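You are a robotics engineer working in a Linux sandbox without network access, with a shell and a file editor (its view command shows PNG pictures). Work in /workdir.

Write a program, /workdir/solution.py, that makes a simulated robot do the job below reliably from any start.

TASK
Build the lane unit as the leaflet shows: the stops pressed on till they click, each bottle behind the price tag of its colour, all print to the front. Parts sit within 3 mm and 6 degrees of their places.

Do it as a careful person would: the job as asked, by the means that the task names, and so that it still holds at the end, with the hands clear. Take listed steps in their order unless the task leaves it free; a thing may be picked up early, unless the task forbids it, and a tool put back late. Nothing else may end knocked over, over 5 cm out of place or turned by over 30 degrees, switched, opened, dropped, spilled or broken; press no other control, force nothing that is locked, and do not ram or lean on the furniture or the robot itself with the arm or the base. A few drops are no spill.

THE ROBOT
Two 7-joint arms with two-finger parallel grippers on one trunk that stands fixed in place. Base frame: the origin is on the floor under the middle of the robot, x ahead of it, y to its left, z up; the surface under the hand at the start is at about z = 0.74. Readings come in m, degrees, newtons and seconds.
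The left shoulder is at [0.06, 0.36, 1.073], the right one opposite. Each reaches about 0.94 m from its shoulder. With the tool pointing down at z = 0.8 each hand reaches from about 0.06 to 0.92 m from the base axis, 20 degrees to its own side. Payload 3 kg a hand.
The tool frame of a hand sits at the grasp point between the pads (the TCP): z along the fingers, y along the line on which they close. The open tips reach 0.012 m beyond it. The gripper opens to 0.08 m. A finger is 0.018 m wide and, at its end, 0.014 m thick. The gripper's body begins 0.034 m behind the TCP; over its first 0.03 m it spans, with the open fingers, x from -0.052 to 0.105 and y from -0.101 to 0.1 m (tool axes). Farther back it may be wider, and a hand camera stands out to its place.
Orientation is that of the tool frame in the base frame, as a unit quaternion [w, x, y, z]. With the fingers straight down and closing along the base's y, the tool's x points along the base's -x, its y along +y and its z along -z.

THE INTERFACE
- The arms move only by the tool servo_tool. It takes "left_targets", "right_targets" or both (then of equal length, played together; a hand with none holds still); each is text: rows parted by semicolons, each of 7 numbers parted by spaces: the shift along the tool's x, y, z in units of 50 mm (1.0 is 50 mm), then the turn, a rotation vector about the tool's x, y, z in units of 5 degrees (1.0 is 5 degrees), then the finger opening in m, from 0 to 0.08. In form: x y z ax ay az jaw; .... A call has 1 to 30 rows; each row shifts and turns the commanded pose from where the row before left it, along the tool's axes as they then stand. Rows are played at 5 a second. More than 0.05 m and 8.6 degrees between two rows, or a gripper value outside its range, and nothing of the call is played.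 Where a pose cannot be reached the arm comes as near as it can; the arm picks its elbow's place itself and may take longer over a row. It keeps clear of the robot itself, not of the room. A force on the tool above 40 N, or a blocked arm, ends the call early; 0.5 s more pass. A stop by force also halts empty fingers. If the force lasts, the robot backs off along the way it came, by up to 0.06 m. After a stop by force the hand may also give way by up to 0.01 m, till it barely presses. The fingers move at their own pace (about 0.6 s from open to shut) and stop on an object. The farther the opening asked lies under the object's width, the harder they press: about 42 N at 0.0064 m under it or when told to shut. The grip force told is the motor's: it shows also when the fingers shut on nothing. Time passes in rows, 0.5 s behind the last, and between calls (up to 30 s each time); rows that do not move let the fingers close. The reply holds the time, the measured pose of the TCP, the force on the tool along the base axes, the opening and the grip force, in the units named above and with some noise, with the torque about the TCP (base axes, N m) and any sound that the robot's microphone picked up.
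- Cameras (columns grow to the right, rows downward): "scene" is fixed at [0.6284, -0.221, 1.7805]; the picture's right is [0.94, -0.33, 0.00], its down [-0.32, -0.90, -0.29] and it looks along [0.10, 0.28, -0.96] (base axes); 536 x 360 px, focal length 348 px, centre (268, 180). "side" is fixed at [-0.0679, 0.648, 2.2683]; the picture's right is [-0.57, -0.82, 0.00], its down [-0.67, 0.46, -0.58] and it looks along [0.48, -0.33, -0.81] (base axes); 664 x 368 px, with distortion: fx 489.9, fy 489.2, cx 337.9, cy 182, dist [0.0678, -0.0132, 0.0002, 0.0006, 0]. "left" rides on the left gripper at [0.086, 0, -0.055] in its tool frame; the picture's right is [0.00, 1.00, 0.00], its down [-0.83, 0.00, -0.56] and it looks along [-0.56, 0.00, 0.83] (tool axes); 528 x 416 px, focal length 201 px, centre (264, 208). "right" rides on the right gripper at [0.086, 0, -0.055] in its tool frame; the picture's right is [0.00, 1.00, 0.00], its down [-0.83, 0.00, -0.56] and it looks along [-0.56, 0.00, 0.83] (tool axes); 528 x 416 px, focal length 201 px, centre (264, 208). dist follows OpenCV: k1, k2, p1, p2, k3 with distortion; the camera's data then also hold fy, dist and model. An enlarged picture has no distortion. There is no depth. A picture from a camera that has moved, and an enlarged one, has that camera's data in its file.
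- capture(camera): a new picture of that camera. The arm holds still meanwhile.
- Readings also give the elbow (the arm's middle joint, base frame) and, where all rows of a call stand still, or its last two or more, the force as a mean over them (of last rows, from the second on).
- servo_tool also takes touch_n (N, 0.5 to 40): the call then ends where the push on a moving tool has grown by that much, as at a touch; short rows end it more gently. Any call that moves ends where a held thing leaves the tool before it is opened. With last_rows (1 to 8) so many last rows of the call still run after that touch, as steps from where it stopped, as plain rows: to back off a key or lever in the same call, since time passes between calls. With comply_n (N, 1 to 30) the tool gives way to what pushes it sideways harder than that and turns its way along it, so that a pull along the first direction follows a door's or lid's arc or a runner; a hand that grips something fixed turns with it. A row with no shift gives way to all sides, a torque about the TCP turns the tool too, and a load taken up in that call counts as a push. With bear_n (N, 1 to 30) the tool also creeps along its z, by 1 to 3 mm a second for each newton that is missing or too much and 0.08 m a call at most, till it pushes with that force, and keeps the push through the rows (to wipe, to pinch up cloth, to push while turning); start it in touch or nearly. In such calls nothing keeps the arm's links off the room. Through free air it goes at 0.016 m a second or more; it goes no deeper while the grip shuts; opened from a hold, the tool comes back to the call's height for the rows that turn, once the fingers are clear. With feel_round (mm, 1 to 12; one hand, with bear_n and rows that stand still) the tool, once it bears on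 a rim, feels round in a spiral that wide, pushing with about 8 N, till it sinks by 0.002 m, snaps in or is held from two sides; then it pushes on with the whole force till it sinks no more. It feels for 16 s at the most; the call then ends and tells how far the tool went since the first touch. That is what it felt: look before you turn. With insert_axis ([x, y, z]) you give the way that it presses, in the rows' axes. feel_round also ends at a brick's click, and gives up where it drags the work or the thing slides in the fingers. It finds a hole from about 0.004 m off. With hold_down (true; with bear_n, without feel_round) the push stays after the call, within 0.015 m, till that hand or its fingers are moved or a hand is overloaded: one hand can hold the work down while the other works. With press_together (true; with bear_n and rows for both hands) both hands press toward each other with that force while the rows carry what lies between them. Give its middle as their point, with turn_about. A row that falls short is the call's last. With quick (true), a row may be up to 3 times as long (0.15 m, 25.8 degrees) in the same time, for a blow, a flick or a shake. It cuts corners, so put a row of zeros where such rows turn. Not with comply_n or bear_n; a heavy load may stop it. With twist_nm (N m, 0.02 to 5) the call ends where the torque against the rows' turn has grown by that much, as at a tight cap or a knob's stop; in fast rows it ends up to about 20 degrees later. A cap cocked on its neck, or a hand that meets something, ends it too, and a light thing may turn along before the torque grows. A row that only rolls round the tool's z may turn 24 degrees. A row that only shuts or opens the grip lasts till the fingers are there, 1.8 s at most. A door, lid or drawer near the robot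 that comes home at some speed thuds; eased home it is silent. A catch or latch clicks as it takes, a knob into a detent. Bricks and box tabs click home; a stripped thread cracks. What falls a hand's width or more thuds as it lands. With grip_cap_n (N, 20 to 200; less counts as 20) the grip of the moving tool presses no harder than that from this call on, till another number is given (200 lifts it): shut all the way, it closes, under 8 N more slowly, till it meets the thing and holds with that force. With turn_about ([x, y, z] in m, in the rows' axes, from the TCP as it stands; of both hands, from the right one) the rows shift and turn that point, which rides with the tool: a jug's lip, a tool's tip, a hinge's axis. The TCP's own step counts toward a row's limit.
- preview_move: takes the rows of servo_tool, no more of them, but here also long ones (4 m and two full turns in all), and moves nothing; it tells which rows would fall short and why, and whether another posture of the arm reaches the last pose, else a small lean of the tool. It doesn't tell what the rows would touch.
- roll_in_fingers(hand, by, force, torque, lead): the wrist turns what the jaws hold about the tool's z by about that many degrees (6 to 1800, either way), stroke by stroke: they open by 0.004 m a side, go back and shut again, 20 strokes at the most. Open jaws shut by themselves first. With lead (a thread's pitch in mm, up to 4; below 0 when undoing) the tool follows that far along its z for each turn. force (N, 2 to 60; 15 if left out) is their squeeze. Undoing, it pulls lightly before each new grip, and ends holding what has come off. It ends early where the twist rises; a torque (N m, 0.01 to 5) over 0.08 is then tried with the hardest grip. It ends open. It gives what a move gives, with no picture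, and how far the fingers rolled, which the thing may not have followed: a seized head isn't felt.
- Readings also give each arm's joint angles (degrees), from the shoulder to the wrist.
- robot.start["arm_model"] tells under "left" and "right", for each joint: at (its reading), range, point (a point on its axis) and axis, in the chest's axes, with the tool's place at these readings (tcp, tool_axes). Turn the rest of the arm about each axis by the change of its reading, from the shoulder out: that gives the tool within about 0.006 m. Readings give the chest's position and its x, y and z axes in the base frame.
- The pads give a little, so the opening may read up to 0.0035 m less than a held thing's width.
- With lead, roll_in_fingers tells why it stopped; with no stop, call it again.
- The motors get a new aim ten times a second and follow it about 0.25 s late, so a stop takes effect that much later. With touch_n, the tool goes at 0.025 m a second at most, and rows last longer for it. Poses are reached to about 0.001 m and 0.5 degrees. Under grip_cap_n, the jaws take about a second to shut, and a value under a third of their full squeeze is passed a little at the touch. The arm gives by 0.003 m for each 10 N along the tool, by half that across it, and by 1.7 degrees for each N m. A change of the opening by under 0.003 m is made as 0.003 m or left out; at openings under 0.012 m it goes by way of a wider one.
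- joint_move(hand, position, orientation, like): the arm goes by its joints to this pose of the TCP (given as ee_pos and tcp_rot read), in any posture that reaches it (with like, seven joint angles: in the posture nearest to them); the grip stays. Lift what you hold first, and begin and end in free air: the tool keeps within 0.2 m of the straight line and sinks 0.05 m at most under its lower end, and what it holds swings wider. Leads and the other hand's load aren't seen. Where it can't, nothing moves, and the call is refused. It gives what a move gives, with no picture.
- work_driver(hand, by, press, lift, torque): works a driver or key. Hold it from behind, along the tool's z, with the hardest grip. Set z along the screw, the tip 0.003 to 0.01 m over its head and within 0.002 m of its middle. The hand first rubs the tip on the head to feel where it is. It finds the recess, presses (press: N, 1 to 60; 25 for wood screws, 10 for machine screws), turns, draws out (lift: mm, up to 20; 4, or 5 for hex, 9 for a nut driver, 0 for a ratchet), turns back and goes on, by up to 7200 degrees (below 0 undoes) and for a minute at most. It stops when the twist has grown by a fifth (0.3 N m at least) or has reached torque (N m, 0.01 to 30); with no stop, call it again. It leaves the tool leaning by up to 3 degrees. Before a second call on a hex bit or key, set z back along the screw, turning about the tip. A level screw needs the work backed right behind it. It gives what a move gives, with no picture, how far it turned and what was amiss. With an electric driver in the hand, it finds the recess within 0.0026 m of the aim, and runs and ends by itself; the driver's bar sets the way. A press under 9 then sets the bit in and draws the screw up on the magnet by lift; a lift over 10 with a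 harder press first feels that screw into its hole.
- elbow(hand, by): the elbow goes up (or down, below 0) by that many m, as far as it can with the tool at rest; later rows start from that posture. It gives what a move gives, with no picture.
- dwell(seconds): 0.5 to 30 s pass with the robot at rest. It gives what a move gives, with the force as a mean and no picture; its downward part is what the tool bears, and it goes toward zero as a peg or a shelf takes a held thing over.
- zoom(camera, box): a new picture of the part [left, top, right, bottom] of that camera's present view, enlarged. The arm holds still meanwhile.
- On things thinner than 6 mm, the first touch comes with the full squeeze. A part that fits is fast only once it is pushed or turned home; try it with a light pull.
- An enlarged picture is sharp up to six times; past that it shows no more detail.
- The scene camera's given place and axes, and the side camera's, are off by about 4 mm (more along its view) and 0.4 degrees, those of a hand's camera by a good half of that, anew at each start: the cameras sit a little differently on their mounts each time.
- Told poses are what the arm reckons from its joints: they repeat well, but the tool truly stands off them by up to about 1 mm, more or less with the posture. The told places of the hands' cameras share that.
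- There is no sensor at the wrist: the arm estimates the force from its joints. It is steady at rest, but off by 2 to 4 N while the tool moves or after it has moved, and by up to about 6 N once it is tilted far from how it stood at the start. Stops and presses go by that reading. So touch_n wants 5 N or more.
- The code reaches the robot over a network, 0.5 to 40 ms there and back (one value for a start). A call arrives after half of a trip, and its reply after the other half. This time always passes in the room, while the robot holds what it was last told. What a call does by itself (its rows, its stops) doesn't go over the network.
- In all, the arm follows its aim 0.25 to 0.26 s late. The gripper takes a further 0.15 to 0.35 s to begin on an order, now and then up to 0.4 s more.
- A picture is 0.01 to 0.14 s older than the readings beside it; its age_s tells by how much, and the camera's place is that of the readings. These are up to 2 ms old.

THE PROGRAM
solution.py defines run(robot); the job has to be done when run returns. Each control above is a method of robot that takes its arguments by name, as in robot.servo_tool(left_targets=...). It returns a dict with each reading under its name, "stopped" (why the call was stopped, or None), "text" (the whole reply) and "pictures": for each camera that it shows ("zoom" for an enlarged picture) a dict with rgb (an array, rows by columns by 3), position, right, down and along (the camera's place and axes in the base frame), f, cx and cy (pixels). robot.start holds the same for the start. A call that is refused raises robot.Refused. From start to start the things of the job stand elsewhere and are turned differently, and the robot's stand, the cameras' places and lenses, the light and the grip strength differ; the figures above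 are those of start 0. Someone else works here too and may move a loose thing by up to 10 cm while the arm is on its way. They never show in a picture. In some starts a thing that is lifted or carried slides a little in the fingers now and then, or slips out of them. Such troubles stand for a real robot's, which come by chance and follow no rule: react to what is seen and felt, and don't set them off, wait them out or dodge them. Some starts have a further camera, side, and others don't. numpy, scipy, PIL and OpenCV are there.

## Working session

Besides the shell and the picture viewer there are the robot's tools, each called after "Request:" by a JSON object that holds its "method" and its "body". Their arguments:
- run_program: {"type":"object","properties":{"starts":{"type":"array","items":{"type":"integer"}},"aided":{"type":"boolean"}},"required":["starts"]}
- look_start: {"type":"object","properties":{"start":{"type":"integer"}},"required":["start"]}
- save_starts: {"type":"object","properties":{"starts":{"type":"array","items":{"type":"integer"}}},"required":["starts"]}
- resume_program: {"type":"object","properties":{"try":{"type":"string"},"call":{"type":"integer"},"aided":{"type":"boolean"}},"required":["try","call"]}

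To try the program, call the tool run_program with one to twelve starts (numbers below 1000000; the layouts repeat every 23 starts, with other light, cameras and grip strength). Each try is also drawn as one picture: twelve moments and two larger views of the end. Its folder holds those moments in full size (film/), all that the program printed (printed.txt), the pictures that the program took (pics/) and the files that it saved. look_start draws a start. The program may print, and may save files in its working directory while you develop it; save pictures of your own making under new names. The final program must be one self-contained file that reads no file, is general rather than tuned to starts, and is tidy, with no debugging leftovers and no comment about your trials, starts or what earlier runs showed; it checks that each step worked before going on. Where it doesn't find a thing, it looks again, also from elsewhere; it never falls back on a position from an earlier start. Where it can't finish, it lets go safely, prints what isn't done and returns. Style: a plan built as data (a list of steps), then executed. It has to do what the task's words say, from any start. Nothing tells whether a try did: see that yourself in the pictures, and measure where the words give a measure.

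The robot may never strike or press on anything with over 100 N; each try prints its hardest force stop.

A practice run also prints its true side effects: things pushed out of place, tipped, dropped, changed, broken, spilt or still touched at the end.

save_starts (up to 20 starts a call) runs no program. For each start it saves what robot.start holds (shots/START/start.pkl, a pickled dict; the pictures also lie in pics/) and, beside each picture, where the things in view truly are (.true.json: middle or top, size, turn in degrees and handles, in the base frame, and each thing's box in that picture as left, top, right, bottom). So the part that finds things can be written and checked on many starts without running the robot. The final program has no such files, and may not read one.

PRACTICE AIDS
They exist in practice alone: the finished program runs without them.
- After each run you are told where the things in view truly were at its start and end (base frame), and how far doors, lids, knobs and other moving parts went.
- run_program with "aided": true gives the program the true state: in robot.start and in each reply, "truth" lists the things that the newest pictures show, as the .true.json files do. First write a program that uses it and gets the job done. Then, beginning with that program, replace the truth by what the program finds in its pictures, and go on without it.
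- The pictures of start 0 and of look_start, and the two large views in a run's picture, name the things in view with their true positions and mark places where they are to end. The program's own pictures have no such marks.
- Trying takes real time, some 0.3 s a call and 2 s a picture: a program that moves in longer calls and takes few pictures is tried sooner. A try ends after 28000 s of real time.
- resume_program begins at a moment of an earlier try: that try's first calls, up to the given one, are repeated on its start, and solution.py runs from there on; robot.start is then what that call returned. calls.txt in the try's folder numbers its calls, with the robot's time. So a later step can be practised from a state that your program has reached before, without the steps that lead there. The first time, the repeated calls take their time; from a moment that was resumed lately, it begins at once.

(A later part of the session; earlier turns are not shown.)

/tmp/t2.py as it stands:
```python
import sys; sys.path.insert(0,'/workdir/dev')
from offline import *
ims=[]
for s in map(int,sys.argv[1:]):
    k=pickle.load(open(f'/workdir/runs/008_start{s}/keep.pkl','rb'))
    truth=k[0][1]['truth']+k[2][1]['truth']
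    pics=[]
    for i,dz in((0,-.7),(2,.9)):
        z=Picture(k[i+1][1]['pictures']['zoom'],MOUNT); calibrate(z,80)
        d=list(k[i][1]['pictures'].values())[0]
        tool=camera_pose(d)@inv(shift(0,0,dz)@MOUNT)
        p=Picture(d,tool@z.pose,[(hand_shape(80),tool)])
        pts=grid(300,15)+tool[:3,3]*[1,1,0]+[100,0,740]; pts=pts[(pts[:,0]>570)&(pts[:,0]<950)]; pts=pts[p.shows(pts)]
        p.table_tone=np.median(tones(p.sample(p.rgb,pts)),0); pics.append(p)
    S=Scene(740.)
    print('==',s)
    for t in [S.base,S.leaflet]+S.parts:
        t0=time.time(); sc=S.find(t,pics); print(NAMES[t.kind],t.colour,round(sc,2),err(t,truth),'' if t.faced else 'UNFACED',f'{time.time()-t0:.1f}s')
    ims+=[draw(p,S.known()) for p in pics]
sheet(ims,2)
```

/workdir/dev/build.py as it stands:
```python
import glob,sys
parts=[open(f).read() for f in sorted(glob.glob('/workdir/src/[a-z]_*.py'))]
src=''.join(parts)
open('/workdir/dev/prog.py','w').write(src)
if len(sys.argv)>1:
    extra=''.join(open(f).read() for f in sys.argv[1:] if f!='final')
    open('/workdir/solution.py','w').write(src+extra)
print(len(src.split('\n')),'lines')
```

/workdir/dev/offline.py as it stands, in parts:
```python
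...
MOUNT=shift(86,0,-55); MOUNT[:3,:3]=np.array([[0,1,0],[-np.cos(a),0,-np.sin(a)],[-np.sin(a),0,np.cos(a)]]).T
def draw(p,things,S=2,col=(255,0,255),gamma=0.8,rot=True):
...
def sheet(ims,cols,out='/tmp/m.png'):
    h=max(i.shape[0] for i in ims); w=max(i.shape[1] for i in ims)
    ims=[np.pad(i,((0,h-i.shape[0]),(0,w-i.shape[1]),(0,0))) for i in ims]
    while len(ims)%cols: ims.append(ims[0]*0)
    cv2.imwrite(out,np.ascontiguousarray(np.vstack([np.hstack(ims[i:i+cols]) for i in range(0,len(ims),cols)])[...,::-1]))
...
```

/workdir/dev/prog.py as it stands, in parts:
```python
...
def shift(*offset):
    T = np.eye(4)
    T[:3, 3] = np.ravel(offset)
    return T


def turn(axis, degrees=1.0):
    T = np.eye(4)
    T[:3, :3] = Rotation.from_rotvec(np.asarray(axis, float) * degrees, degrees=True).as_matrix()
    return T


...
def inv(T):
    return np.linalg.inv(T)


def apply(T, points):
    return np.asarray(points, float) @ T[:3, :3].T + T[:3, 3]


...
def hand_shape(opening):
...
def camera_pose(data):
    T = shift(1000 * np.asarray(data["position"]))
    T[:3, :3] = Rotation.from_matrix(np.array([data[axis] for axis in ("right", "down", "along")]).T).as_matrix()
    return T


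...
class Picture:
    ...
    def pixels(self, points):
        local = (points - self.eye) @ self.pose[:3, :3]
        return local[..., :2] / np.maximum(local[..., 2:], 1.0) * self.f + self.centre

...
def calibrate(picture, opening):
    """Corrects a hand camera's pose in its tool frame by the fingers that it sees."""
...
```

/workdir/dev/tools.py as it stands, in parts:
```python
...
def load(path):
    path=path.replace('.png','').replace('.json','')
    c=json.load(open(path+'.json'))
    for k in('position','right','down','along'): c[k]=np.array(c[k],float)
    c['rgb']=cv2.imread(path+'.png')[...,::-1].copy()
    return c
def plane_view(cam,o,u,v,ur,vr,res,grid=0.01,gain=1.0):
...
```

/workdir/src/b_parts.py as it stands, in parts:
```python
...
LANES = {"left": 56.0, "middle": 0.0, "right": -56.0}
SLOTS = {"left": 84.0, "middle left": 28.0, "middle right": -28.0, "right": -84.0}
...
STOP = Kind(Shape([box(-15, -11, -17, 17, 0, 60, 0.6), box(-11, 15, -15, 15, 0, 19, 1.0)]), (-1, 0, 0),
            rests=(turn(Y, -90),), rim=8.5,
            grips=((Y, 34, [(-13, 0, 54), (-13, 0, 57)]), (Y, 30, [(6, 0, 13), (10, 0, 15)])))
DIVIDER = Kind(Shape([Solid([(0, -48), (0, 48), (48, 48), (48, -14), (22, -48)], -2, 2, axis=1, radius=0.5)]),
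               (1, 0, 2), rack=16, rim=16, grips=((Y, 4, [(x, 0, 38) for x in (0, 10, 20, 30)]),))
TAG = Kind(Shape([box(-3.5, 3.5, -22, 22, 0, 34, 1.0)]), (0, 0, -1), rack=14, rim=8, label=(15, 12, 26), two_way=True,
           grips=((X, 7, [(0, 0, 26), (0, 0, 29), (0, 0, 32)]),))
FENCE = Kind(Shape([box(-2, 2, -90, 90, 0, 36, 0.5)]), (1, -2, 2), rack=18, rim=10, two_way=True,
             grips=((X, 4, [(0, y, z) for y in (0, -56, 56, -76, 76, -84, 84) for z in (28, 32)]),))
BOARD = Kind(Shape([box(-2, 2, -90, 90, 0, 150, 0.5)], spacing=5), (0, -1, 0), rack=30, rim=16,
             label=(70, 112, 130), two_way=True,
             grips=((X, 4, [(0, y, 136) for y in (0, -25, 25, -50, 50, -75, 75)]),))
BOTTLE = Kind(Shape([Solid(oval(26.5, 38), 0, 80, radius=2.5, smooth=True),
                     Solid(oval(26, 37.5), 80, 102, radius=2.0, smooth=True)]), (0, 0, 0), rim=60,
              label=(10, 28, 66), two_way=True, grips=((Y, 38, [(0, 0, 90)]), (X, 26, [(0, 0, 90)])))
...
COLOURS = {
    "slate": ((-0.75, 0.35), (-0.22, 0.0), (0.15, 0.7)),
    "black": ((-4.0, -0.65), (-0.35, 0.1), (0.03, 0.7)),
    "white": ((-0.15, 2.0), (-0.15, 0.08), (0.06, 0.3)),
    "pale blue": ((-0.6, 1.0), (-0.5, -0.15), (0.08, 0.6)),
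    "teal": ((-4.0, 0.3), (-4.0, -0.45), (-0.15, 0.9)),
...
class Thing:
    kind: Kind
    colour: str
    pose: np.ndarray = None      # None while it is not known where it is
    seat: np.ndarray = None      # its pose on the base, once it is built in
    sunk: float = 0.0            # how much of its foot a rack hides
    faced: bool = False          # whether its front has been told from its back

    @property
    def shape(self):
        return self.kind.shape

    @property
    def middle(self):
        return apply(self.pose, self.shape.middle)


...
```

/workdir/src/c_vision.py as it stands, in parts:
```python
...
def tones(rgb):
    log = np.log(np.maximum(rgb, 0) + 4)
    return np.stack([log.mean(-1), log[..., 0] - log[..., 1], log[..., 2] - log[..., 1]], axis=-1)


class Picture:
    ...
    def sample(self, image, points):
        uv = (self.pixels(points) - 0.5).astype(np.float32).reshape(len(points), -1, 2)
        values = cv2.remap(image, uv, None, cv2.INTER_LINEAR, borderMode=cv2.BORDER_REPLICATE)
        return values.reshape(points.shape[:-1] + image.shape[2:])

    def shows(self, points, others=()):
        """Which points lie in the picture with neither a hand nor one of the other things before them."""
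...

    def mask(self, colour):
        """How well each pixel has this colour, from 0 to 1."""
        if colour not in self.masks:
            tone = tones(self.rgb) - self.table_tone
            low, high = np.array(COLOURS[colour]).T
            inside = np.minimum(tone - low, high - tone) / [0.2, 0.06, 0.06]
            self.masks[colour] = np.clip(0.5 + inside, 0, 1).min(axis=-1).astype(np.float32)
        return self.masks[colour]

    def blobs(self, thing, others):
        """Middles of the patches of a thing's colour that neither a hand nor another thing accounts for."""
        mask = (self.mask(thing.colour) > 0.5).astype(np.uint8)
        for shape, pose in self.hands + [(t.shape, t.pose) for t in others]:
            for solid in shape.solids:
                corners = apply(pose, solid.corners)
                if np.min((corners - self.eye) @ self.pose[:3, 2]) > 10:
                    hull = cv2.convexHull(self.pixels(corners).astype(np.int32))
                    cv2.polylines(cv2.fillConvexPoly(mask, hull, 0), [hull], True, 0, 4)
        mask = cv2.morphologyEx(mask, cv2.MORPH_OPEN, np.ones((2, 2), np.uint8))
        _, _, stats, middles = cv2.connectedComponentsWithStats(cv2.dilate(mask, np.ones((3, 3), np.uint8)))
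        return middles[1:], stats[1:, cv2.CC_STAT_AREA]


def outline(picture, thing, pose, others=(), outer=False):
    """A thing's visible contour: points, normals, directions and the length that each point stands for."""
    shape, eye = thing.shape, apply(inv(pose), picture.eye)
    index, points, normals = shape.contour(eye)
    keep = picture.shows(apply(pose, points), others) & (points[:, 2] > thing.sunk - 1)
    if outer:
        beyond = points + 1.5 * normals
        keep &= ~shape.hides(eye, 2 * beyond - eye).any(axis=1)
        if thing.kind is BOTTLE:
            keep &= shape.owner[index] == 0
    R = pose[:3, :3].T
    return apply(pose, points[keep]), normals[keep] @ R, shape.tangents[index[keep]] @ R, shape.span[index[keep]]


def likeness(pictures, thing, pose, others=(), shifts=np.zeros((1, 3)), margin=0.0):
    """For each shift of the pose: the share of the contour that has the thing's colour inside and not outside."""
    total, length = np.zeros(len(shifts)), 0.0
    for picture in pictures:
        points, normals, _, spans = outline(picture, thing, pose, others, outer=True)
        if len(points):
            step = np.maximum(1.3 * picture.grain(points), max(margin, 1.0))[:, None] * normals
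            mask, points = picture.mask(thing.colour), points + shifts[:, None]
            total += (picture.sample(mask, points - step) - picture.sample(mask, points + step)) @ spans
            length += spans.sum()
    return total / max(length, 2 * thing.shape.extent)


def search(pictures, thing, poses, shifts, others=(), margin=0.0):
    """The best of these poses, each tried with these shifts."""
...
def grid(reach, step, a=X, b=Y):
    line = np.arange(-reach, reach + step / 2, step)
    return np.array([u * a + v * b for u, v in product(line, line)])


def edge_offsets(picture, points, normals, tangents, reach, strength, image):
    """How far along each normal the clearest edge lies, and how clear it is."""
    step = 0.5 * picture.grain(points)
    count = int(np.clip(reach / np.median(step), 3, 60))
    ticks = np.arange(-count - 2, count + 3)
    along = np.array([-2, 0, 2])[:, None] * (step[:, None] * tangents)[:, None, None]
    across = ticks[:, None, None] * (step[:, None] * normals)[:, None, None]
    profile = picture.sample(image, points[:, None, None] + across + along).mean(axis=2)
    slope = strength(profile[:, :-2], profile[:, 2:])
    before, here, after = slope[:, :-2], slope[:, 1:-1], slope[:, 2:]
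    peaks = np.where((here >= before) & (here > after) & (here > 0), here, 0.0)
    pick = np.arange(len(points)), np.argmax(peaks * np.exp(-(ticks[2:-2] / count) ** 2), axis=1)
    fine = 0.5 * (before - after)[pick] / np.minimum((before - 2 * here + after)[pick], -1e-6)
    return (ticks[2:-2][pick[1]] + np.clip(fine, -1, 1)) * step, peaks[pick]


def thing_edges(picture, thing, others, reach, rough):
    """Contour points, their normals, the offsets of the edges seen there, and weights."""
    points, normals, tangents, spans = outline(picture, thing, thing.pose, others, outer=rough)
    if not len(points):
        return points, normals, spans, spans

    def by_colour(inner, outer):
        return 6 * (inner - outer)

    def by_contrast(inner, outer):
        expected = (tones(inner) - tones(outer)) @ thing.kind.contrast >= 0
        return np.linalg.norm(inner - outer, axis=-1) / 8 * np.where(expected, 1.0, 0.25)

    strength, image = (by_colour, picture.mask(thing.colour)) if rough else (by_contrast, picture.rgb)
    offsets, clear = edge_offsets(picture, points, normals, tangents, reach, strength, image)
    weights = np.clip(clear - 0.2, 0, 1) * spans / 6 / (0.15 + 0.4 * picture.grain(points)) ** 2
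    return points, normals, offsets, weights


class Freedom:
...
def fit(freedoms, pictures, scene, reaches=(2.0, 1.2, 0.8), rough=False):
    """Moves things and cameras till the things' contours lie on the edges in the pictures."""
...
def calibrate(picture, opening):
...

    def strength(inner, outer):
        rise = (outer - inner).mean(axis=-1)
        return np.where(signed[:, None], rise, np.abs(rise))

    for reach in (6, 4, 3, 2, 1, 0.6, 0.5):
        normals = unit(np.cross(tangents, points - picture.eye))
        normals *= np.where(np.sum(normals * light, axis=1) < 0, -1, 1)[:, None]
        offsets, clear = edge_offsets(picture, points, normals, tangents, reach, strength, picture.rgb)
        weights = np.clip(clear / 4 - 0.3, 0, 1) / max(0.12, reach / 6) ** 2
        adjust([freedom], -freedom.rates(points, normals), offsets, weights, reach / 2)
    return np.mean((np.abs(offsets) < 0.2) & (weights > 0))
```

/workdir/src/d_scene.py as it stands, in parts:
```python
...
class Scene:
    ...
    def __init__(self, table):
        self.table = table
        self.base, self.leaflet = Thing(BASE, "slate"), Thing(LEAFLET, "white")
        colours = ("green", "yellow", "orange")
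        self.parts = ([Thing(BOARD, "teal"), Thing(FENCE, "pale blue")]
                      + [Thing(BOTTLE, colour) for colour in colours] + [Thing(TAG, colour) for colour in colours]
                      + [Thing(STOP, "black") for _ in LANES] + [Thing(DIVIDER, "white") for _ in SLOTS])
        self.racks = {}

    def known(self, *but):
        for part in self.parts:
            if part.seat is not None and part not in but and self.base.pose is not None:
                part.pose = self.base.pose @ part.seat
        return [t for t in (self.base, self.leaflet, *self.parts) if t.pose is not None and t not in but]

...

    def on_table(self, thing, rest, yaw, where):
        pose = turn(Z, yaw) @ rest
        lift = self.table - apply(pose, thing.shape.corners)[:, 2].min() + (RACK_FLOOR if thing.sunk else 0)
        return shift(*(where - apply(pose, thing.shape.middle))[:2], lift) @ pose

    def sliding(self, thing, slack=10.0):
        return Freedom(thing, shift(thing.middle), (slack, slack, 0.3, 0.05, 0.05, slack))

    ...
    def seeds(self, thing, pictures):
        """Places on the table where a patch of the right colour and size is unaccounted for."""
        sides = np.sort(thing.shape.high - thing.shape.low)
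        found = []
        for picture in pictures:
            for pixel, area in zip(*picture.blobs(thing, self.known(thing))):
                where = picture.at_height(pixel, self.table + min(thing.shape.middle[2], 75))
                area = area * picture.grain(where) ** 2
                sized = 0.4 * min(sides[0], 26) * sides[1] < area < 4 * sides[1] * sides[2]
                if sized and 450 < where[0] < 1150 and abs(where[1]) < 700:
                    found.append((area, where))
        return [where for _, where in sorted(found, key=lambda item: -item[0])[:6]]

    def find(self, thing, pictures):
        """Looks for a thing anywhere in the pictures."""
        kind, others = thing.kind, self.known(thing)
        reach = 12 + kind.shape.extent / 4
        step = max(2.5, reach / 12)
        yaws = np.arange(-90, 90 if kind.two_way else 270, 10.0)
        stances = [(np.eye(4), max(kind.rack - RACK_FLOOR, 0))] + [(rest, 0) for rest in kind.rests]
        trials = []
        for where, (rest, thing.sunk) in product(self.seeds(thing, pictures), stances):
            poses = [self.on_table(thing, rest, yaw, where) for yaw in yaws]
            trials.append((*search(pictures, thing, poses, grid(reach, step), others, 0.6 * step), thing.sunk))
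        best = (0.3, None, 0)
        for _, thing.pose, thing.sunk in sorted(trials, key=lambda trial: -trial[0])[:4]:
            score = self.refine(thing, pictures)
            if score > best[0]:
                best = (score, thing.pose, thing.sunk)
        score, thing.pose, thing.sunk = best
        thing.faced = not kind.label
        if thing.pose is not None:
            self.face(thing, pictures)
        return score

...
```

View /tmp/m.png

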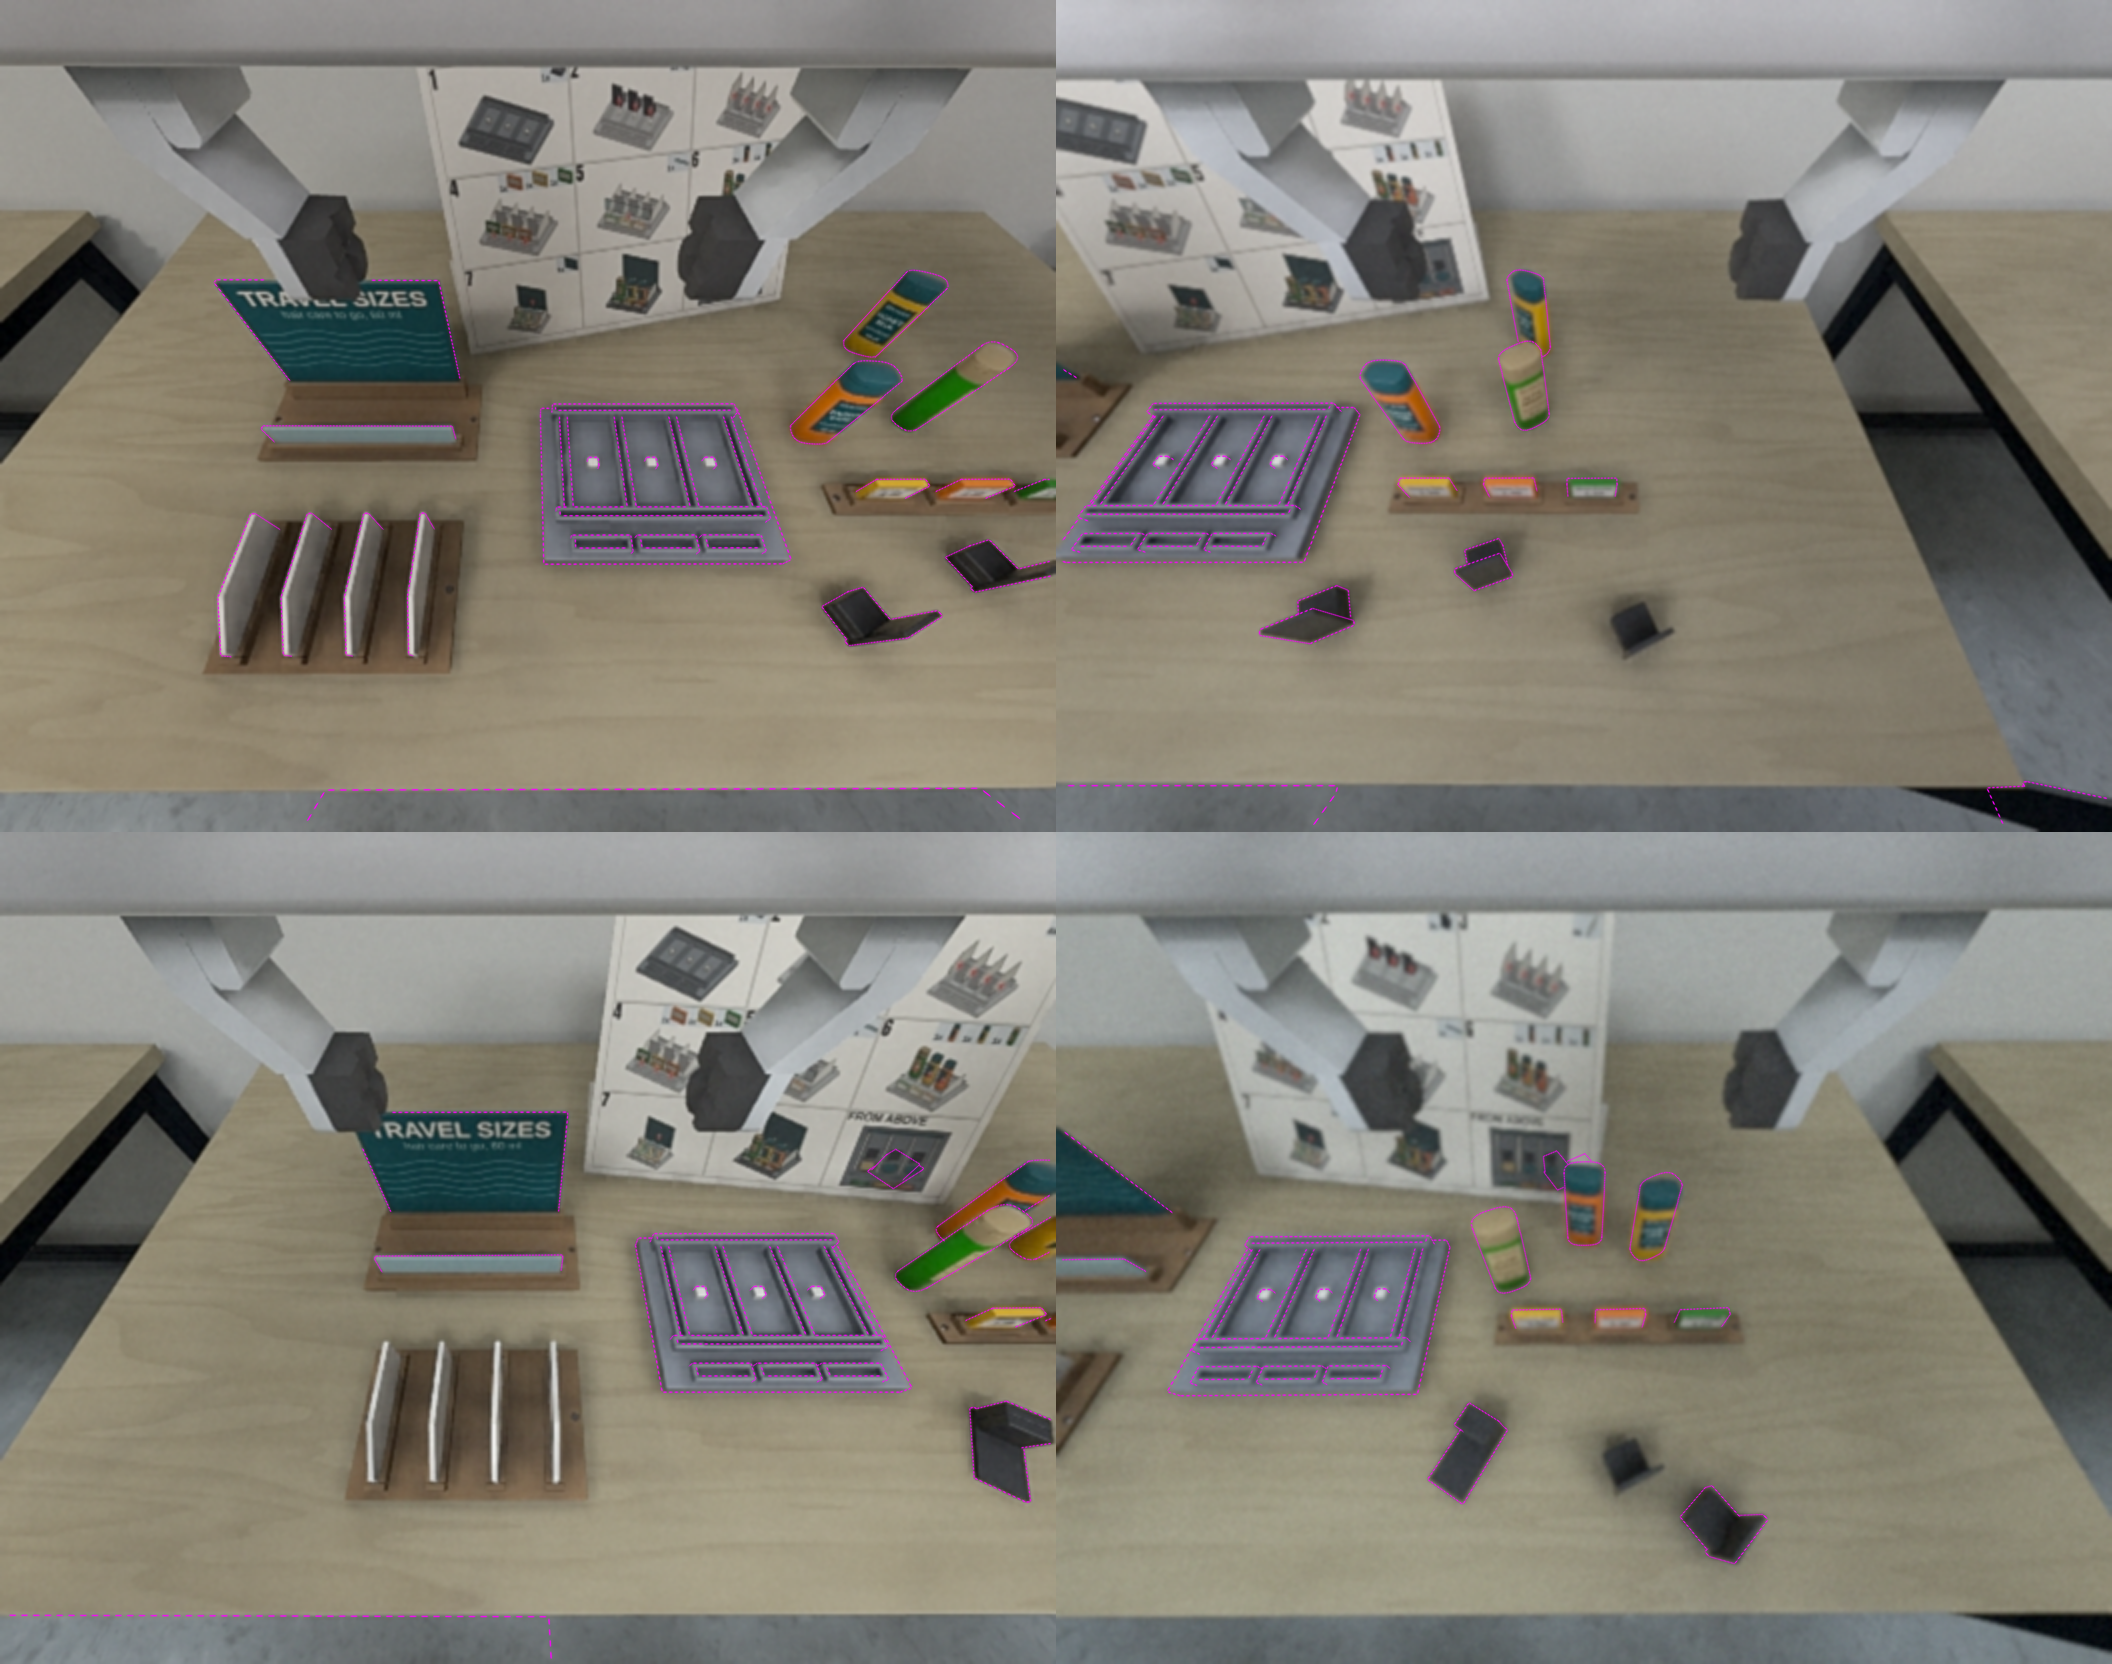

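```bash
cd /workdir && python3 - <<'E'
s=open('src/b_parts.py').read()
s=s.replace('''    "slate":''','''    "table": ((-0.7, 0.6), (-0.1, 0.1), (-0.2, 0.07)),
    "slate":''')
s=s.replace('''    colour: str
''','''    colour: str
    trim: str = None             # a second colour, of cap and label
''')
open('src/b_parts.py','w').write(s)
s=open('src/c_vision.py').read()
i=s.index('    def mask(self'); j=s.index('    def blobs(')
s=s[:i]+'''    def mask(self, colour, trim=None):
        """How well each pixel has one of these colours, from 0 to 1."""
        if (colour, trim) not in self.masks:
            if trim:
                mask = np.maximum(self.mask(colour), self.mask(trim))
                mask = cv2.morphologyEx(mask, cv2.MORPH_CLOSE, np.ones((5, 5), np.uint8))
            else:
                tone = tones(self.rgb) - self.table_tone
                low, high = np.array(COLOURS[colour]).T
                mask = np.clip(0.5 + np.minimum(tone - low, high - tone) / [0.2, 0.06, 0.06], 0, 1).min(axis=-1)
            self.masks[colour, trim] = mask.astype(np.float32)
        return self.masks[colour, trim]

'''+s[j:]
s=s.replace('''        if thing.kind is BOTTLE:
''','''        if thing.kind is BOTTLE and not thing.trim:
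''')
s=s.replace("mask, points = picture.mask(thing.colour), points","mask, points = picture.mask(thing.colour, thing.trim), points")
s=s.replace("max(length, 2 * thing.shape.extent)","max(length, 3 * thing.shape.extent)")
s=s.replace('''    slope = strength(profile[:, :-2], profile[:, 2:])
    before, here, after = slope[:, :-2], slope[:, 1:-1], slope[:, 2:]
    peaks = np.where((here >= before) & (here > after) & (here > 0), here, 0.0)
    pick = np.arange(len(points)), np.argmax(peaks * np.exp(-(ticks[2:-2] / count) ** 2), axis=1)
''','''    slope, trust = strength(profile[:, :-2], profile[:, 2:])
    before, here, after = slope[:, :-2], slope[:, 1:-1], slope[:, 2:]
    peaks = np.where((here >= before) & (here > after) & (here > 0), (slope * trust)[:, 1:-1], 0.0)
    pick = np.arange(len(points)), np.argmax(peaks * np.exp(-2 * (ticks[2:-2] / count) ** 2), axis=1)
''')
i=s.index('    def by_colour('); j=s.index('    weights = np.clip(clear - 0.2')
s=s[:i]+'''    def strength(inner, outer):
        fall = inner - outer
        if rough:
            return 6 * fall[..., 3], 1.0
        expected = ((tones(inner[..., :3]) - tones(outer[..., :3])) @ thing.kind.contrast > 0) | (fall[..., 3] > 0.1)
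        return np.linalg.norm(fall[..., :3], axis=-1) / 8, np.where(expected, 1.0, 0.2)

    image = np.dstack([picture.rgb, picture.mask(thing.colour, thing.trim)])
    offsets, clear = edge_offsets(picture, points, normals, tangents, reach, strength, image)
'''+s[j:]
s=s.replace("return np.where(signed[:, None], rise, np.abs(rise))","return np.where(signed[:, None], rise, np.abs(rise)), 1.0")
open('src/c_vision.py','w').write(s)
s=open('src/d_scene.py').read()
s=s.replace('''        self.parts = ([Thing(BOARD, "teal"), Thing(FENCE, "pale blue")]
                      + [Thing(BOTTLE, colour) for colour in colours] + [Thing(TAG, colour) for colour in colours]
                      + [Thing(STOP, "black") for _ in LANES] + [Thing(DIVIDER, "white") for _ in SLOTS])
        self.racks = {}
''','''        self.parts = [Thing(BOARD, "teal"), Thing(FENCE, "pale blue"),
                      Thing(BOTTLE, "orange", "teal"), Thing(BOTTLE, "yellow", "teal"), Thing(BOTTLE, "green"),
                      *(Thing(TAG, colour) for colour in ("green", "yellow", "orange")),
                      *(Thing(STOP, "black") for _ in LANES), *(Thing(DIVIDER, "white") for _ in SLOTS)]
        self.racks = {}
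        self.top = np.zeros((0, 2), np.float32)
''').replace('''        colours = ("green", "yellow", "orange")
''','')
s=s.replace('''    def on_table(self''','''    def find_top(self, picture):
        """Adds what a picture shows of the table top to its outline."""
        spots = grid(900, 10) + [300, 0, self.table]
        bare = picture.shows(spots) & (picture.sample(picture.mask("table"), spots) > 0.5)
        side = round(np.sqrt(len(spots)))
        bare = cv2.morphologyEx(bare.reshape(side, side).astype(np.uint8), cv2.MORPH_OPEN, np.ones((3, 3), np.uint8))
        patches = cv2.connectedComponents(bare)[1].ravel()
        if patches.any():
            largest = spots[patches == 1 + np.bincount(patches)[1:].argmax(), :2].astype(np.float32)
            self.top = cv2.convexHull(np.vstack([self.top, largest]))[:, 0]

    def margin(self, where):
        """How far a place lies from the edge of the table."""
        return cv2.pointPolygonTest(self.top, (float(where[0]), float(where[1])), True) if len(self.top) else 0.0

    def find_leaflet(self, pictures):
        behind = self.base.pose[:3, 3] + 230 * X
        poses = [shift(behind + y * Y) @ turn(Z, yaw) for y, yaw in product((-200, 0, 200), range(-36, 37, 4))]
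        self.leaflet.pose = None
        score, pose = search(pictures, self.leaflet, poses, grid(144, 12), self.known(), 9)
        if score > 0.15:
            self.leaflet.pose = pose
            fit([self.sliding(self.leaflet)], pictures, self.known(), (12, 8, 5), rough=True)
        return score

    def on_table(self''')
s=s.replace("if sized and 450 < where[0] < 1150 and abs(where[1]) < 700:","if sized and self.margin(where) > 0:")
s=s.replace("        best = (0.3, None, 0)","        best = (0.25, None, 0)")
open('src/d_scene.py','w').write(s)
s=open('/tmp/t2.py').read()
s=s.replace("    print('==',s)\n","    print('==',s)\n    for p in pics: S.find_top(p)\n    print(S.top.min(0),S.top.max(0))\n")
s=s.replace("sc=S.find(t,pics);","sc=S.find_leaflet(pics) if t is S.leaflet else S.find(t,pics);")
open('/tmp/t2.py','w').write(s)
E
python3 dev/build.py && python3 /tmp/t2.py 23 24 25 28 29 35 | cut -c1-70 | pr -2 -t -w 150
```

```text
610 lines
== 23									   == 28
[ 540. -550.] [1200.  750.]						   [ 540. -600.] [1200.	 700.]
base slate 0.88 [-0.8 -0.1 -1.2] dyaw 0.0  4.5s				   base slate 0.91 [ 0.1 -0.3 -1. ] dyaw -0.1  4.8s
leaflet white 0.62 [980.  88. 738.] yaw 13.2 UNFACED 0.5s		   leaflet white 0.79 [905.  -8. 736.] yaw 3.6 UNFACED 0.6s
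board teal 0.89 [-1.3  1.  -0.4] dyaw -0.2  1.0s			   board teal 0.93 [ 0.6  0.4 -1.4] dyaw 0.6  1.0s
fence pale blue 0.8 [-2.4  0.5 -0.2] dyaw -0.1	0.9s			   fence pale blue 0.8 [-1.9 -0.5 -0.2] dyaw -0.0  1.0s
bottle orange 0.61 [-0.7  0.3 -0.4] dyaw 10.8  0.8s			   bottle orange 0.64 [-0.3 -0.5 -0.3] dyaw 1.1	 0.8s
bottle yellow 0.54 [ 4.1 -2.3 -0.2] dyaw -58.5	1.0s			   bottle yellow 0.72 [-0.1 -1.3 -0. ] dyaw -19.3  0.8s
bottle green 0.66 [ 0.9 -1.5 -0.1] dyaw -0.9  0.6s			   bottle green 0.53 [ 0.2 -1.8 -0.3] dyaw 5.6	0.5s
tag green 0.55 [-0.8  1.6 -0. ] dyaw 0.6  0.2s				   tag green 0.72 [-0.8 -0.4 -0. ] dyaw 1.0  0.1s
tag yellow 0.77 [-0.6 -0.7 -0.3] dyaw -0.1  0.2s			   tag yellow 0.73 [-1.	 -1.1 -0.1] dyaw 0.1  0.2s
tag orange 0.68 [-0.6 -0.4 -0.3] dyaw 0.2  0.2s				   tag orange 0.65 [-1.1 -0.2 -0.1] dyaw 0.5  0.2s
stop black 0.71 [ 0.1 -1.  -0.1] dyaw 0.7  2.2s				   stop black 0.83 [-1.	 -1.  -0.4] lying up=-0	 1.9s
stop black 0.63 [-0.2 -0.3 -0.2] dyaw -0.3  1.9s			   stop black 0.76 [-0.8 -0.3 -0.5] lying up=-0	 1.2s
stop black 0.52 [-0.9 -1.  -0.3] dyaw -1.0  1.2s			   stop black 0.48 [  0.8 -14.6 -15. ] dyaw 51.1  0.3s
divider white 0.93 [-1.7  0.8  0. ] dyaw 0.1  0.9s			   divider white 0.97 [-1.3  0.7 -0. ] dyaw 0.3	 0.6s
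divider white 0.89 [-1.9  0.8  0. ] dyaw 0.2  0.8s			   divider white 0.95 [-1.3  0.6  0. ] dyaw 0.1	 0.5s
divider white 0.86 [-2.3 -0.3  0. ] dyaw 0.3  0.7s			   divider white 0.86 [-1.5  0.6 -0. ] dyaw 0.2	 0.3s
divider white 0.83 [-2.	 -0.2  0. ] dyaw 0.1  0.6s			   divider white 0.8 [-1.7  0.5	 0. ] dyaw 0.1	0.2s
== 24									   == 29
[ 540. -650.] [1200.  650.]						   [ 540. -700.] [1200.	 600.]
base slate 0.89 [-0.2  0.  -0.3] dyaw -0.1  4.7s			   base slate 0.86 [-1.3 -1.   0.9] dyaw -0.1  4.7s
leaflet white 0.78 [930. -54. 737.] yaw -7.4 UNFACED 0.6s		   leaflet white 0.58 [969.  11. 740.] yaw 16.8 UNFACED 0.5s
board teal 0.89 [ 0.3  0.4 -1.2] dyaw -0.1  0.6s			   board teal 0.59 [-0.	 -1.4 -0.3] dyaw -0.6  0.9s
fence pale blue 0.93 [-0.7 -0.	-0.3] dyaw 0.3	0.8s			   fence pale blue 0.91 [-0.  -1.3 -0.1] dyaw -0.3  1.0s
bottle orange 0.43 [-2.3  0.2 -0.1] dyaw -45.7	0.3s			   bottle orange 0.5 [-0.9 -0.9	 0.1] dyaw 41.2	 0.8s
bottle yellow 0.64 [ 2.1 -1.  -0.1] dyaw 30.8  0.7s			   bottle yellow 0.65 [ 2.2 -2.1 -0. ] dyaw 33.7  0.3s
bottle green 0.27 [ 6.4	 9.9 -0.1] dyaw -85.4  0.3s			   bottle green 0.55 [ 1.9 -0.5	 0.2] dyaw 11.9	 0.5s
tag green 0.6 [-0.9  0.7 -0. ] dyaw 1.7	 0.1s				   tag green 0.77 [-0.1 -0.1 -0. ] dyaw 0.5  0.1s
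tag yellow 0.68 [-0.5 -0.3 -0.1] dyaw 0.4  0.2s				   tag yellow 0.61 [-0.9 -0.6  0. ] dyaw 4.3  0.2s
tag orange 0.53 [-0.6 -0.1  0. ] dyaw 0.7  0.1s				   tag orange 0.69 [-0.4 -0.5 -0. ] dyaw 1.9  0.1s
stop black 0.58 [ 0.3  0.1 -0.1] dyaw -3.8  1.4s			   stop black 0.8 [-0.6	 0.2 -0. ] dyaw -1.3  1.3s
stop black 0.58 [-0.2 -0.  -0.3] lying up=-0  1.1s			   stop black 0.52 [ 0.1 -0.2  0.2] lying up=0	1.0s
stop black 0.35 [ 0.8  0.8 -0.1] dyaw -93.4  0.3s			   stop black 0.51 [ 0.2 -0.5 -0.1] dyaw -1.7  0.3s
divider white 0.92 [0.	0.5 0. ] dyaw 0.1  0.8s				   divider white 0.85 [-0.4 -0.9  0. ] dyaw -0.1  0.9s
divider white 0.89 [-0.8  1.  -0. ] dyaw 0.2  0.7s			   divider white 0.8 [ 2.  -0.1	 0. ] dyaw 0.2	0.9s
divider white 0.85 [-0.9  1.   0. ] dyaw 0.1  0.6s			   divider white 0.77 [-0.4 -0.8  0.5] dyaw -0.0  0.9s
divider white 0.75 [3.1 1.1 0. ] dyaw -177.9  0.4s			   divider white 0.76 [-0.2  0.	  0. ] dyaw -0.3  0.4s
== 25									   == 35
[ 540. -590.] [1200.  700.]						   [ 540. -650.] [1200.	 650.]
base slate 0.89 [-2.6  1.8  1. ] dyaw 0.1  4.8s				   base slate 0.89 [-2.	 -1.   0.1] dyaw -0.2  5.0s
leaflet white 0.67 [985. -36. 743.] yaw 16.7 UNFACED 0.6s		   leaflet white 0.83 [970. -79. 741.] yaw -7.6 UNFACED 0.5s
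board teal 0.92 [-2.2  0.9 -0.1] dyaw -1.1  0.9s			   board teal 0.84 [ 0.5 -0.5 -0.9] dyaw -0.6  0.9s
fence pale blue 0.92 [-2.2  0.7	 0.1] dyaw -0.5	 0.9s			   fence pale blue 0.94 [-0.4 -0.5 -0.1] dyaw -0.6  0.8s
bottle orange 0.59 [-3.3  3.  -0.2] dyaw 11.5  0.8s			   bottle orange 0.78 [-0.8 -0.6  0.1] dyaw 7.6	 0.6s
bottle yellow 0.65 [-4.7  3.3 -0.1] dyaw -25.5	0.7s			   bottle yellow 0.75 [-1.7 -1.5  0. ] dyaw -46.5  0.8s
bottle green 0.51 [-1.9	 1.9  0.4] dyaw 9.8  0.6s			   bottle green 0.55 [-1.1 -1.8	 0.2] dyaw 10.3	 0.6s
tag green 0.66 [-1.6  2.7 -0. ] dyaw 1.8  0.1s				   tag green 0.73 [-3.2	 0.2 -0. ] dyaw 1.3  0.1s
tag yellow 0.79 [-1.8  0.7  0. ] dyaw 0.3  0.2s				   tag yellow 0.74 [-1.7 -0.6  0.1] dyaw -0.1  0.2s
tag orange 0.65 [-1.7  1.1  0.1] dyaw 1.3  0.2s				   tag orange 0.6 [-2.9 -0.5 -0.1] dyaw -1.2  0.1s
stop black 0.6 [-2.1  1.6 -0.2] lying up=0  1.9s			   stop black 0.95 [-3.	  0.  -0.1] lying up=-0	 1.5s
stop black 0.5 [-1.5  1.8  0. ] dyaw 0.9  1.2s				   stop black 0.46 [-1.5 -0.  -0.1] dyaw -0.2  1.3s
stop black 0.35 [ 0.1  2.2 -0. ] dyaw -94.2  0.3s			   stop black 0.39 [ 5.4  0.3 -0. ] dyaw -89.8	0.4s
divider white 0.96 [-1.6  1.5  0. ] dyaw 0.0  0.7s			   divider white 0.91 [ 0.1  0.3 -0. ] dyaw -0.0  0.9s
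divider white 0.9 [-1.9	 1.4  0. ] dyaw -0.1  0.7s			   divider white 0.87 [-0.3  0.3 -0. ] dyaw 0.0	 0.9s
divider white 0.87 [-1.9  1.4  0. ] dyaw -0.0  0.5s			   divider white 0.87 [-0.3 -0.2  0. ] dyaw -0.2  0.7s
divider white 0.74 [-2.1  1.3  0. ] dyaw 0.0  0.3s			   divider white 0.82 [-0.3  0.1  0. ] dyaw 0.1	 0.5s
```

```bash
cd /workdir && cat > /tmp/t3.py <<'E'
import sys; sys.path.insert(0,'/workdir/dev')
from offline import *
ims=[]
for s in map(int,sys.argv[1:]):
    k=pickle.load(open(f'/workdir/runs/008_start{s}/keep.pkl','rb'))
    truth=k[0][1]['truth']+k[2][1]['truth']
    for i,dz in((2,.9),):
        z=Picture(k[i+1][1]['pictures']['zoom'],MOUNT); calibrate(z,80)
        d=list(k[i][1]['pictures'].values())[0]
        tool=camera_pose(d)@inv(shift(0,0,dz)@MOUNT)
        p=Picture(d,tool@z.pose,[(hand_shape(80),tool)])
        pts=grid(300,15)+tool[:3,3]*[1,1,0]+[100,0,740]; pts=pts[(pts[:,0]>570)&(pts[:,0]<950)]; pts=pts[p.shows(pts)]
        p.table_tone=np.median(tones(p.sample(p.rgb,pts)),0)
        T=[Thing(BOTTLE,'x',pose=shift(*(np.array(t['centre'][:2])*1000),740)@turn(Z,t['yaw']+90)) for t in k[2][1]['truth'] if 'bottle' in t['name']]
        c=p.pixels(np.mean([t.middle for t in T],0)).astype(int); S=5
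        sl=np.s_[(c[1]-50)*S:(c[1]+50)*S,(c[0]-55)*S:(c[0]+55)*S]
        ims.append(draw(p,T,S,rot=False)[sl][::-1,::-1])
        m=np.dstack([p.mask('orange','teal'),p.mask('green'),p.mask('yellow','teal')])
        ims.append(cv2.resize((m*255).astype(np.uint8),None,fx=S,fy=S)[sl][::-1,::-1])
sheet(ims,4)
E
python3 /tmp/t3.py 23 24 29 35
```

```text
(no output)
```

View /tmp/m.png

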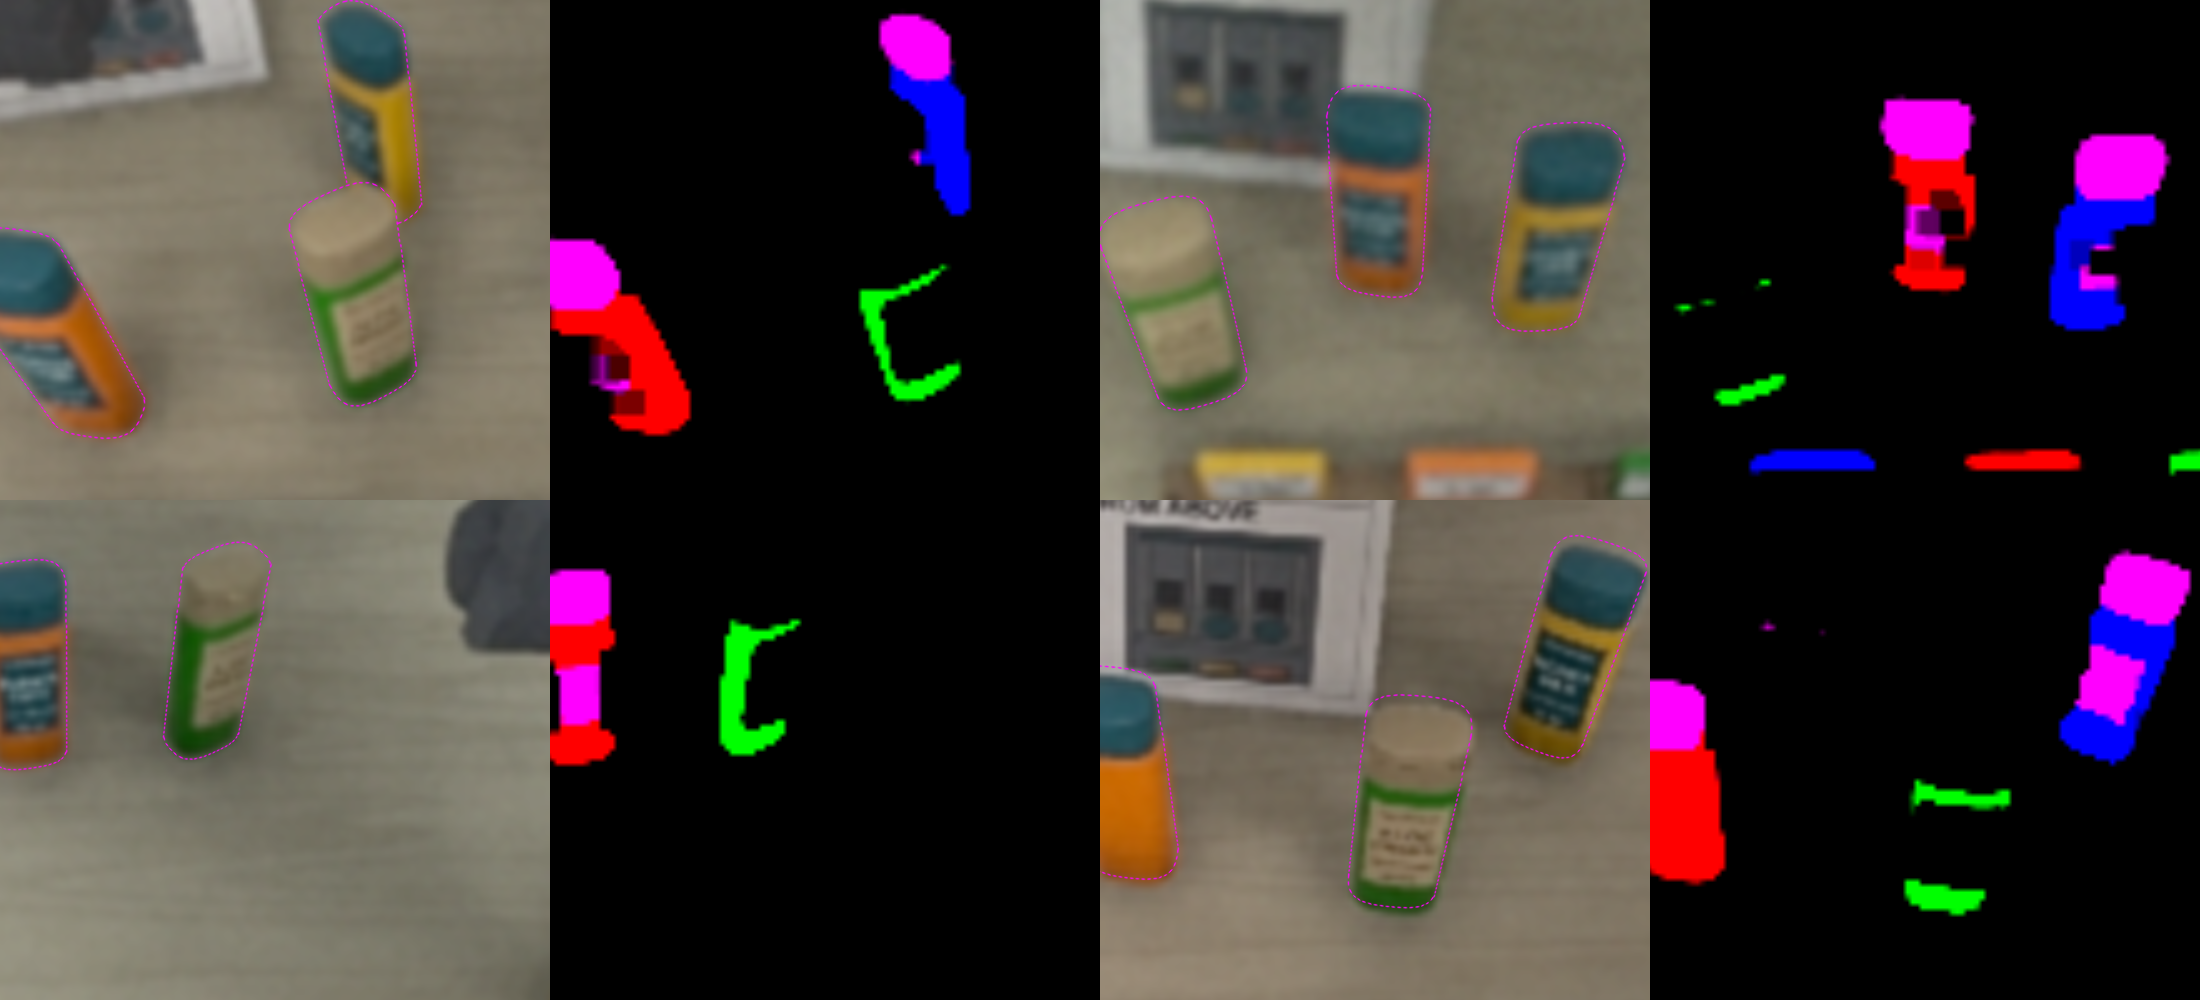

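```bash
cd /workdir && cat > /tmp/t4.py <<'E'
import sys; sys.path.insert(0,'/workdir/dev')
from offline import *
import tools
ims=[]
for f,c,yaw in(('077',(838,-194),34),('076',(819,-80),-9),('078',(943,-192),-42)):
    cam=tools.load(f'runs/004_start0/pics/{f}_zoom.png'); T=shift(*c,740)@turn(Z,yaw)
    ims.append(tools.plane_view(cam,apply(T,[-12.5,0,0])/1000,T[:3,1],Z,(0.03,-0.03),(0.115,-0.01),0.00016,grid=0.005,gain=1.4))
cam=tools.load('runs/004_start0/pics/075_zoom.png')
ims.append(tools.plane_view(cam,[0.7415,-0.185,0.746],Y,Z,(0.03,-0.03),(0.05,-0.01),0.00016,grid=0.005,gain=1.4))
sheet(ims,4)
E
python3 /tmp/t4.py
```

```text
(no output)
```

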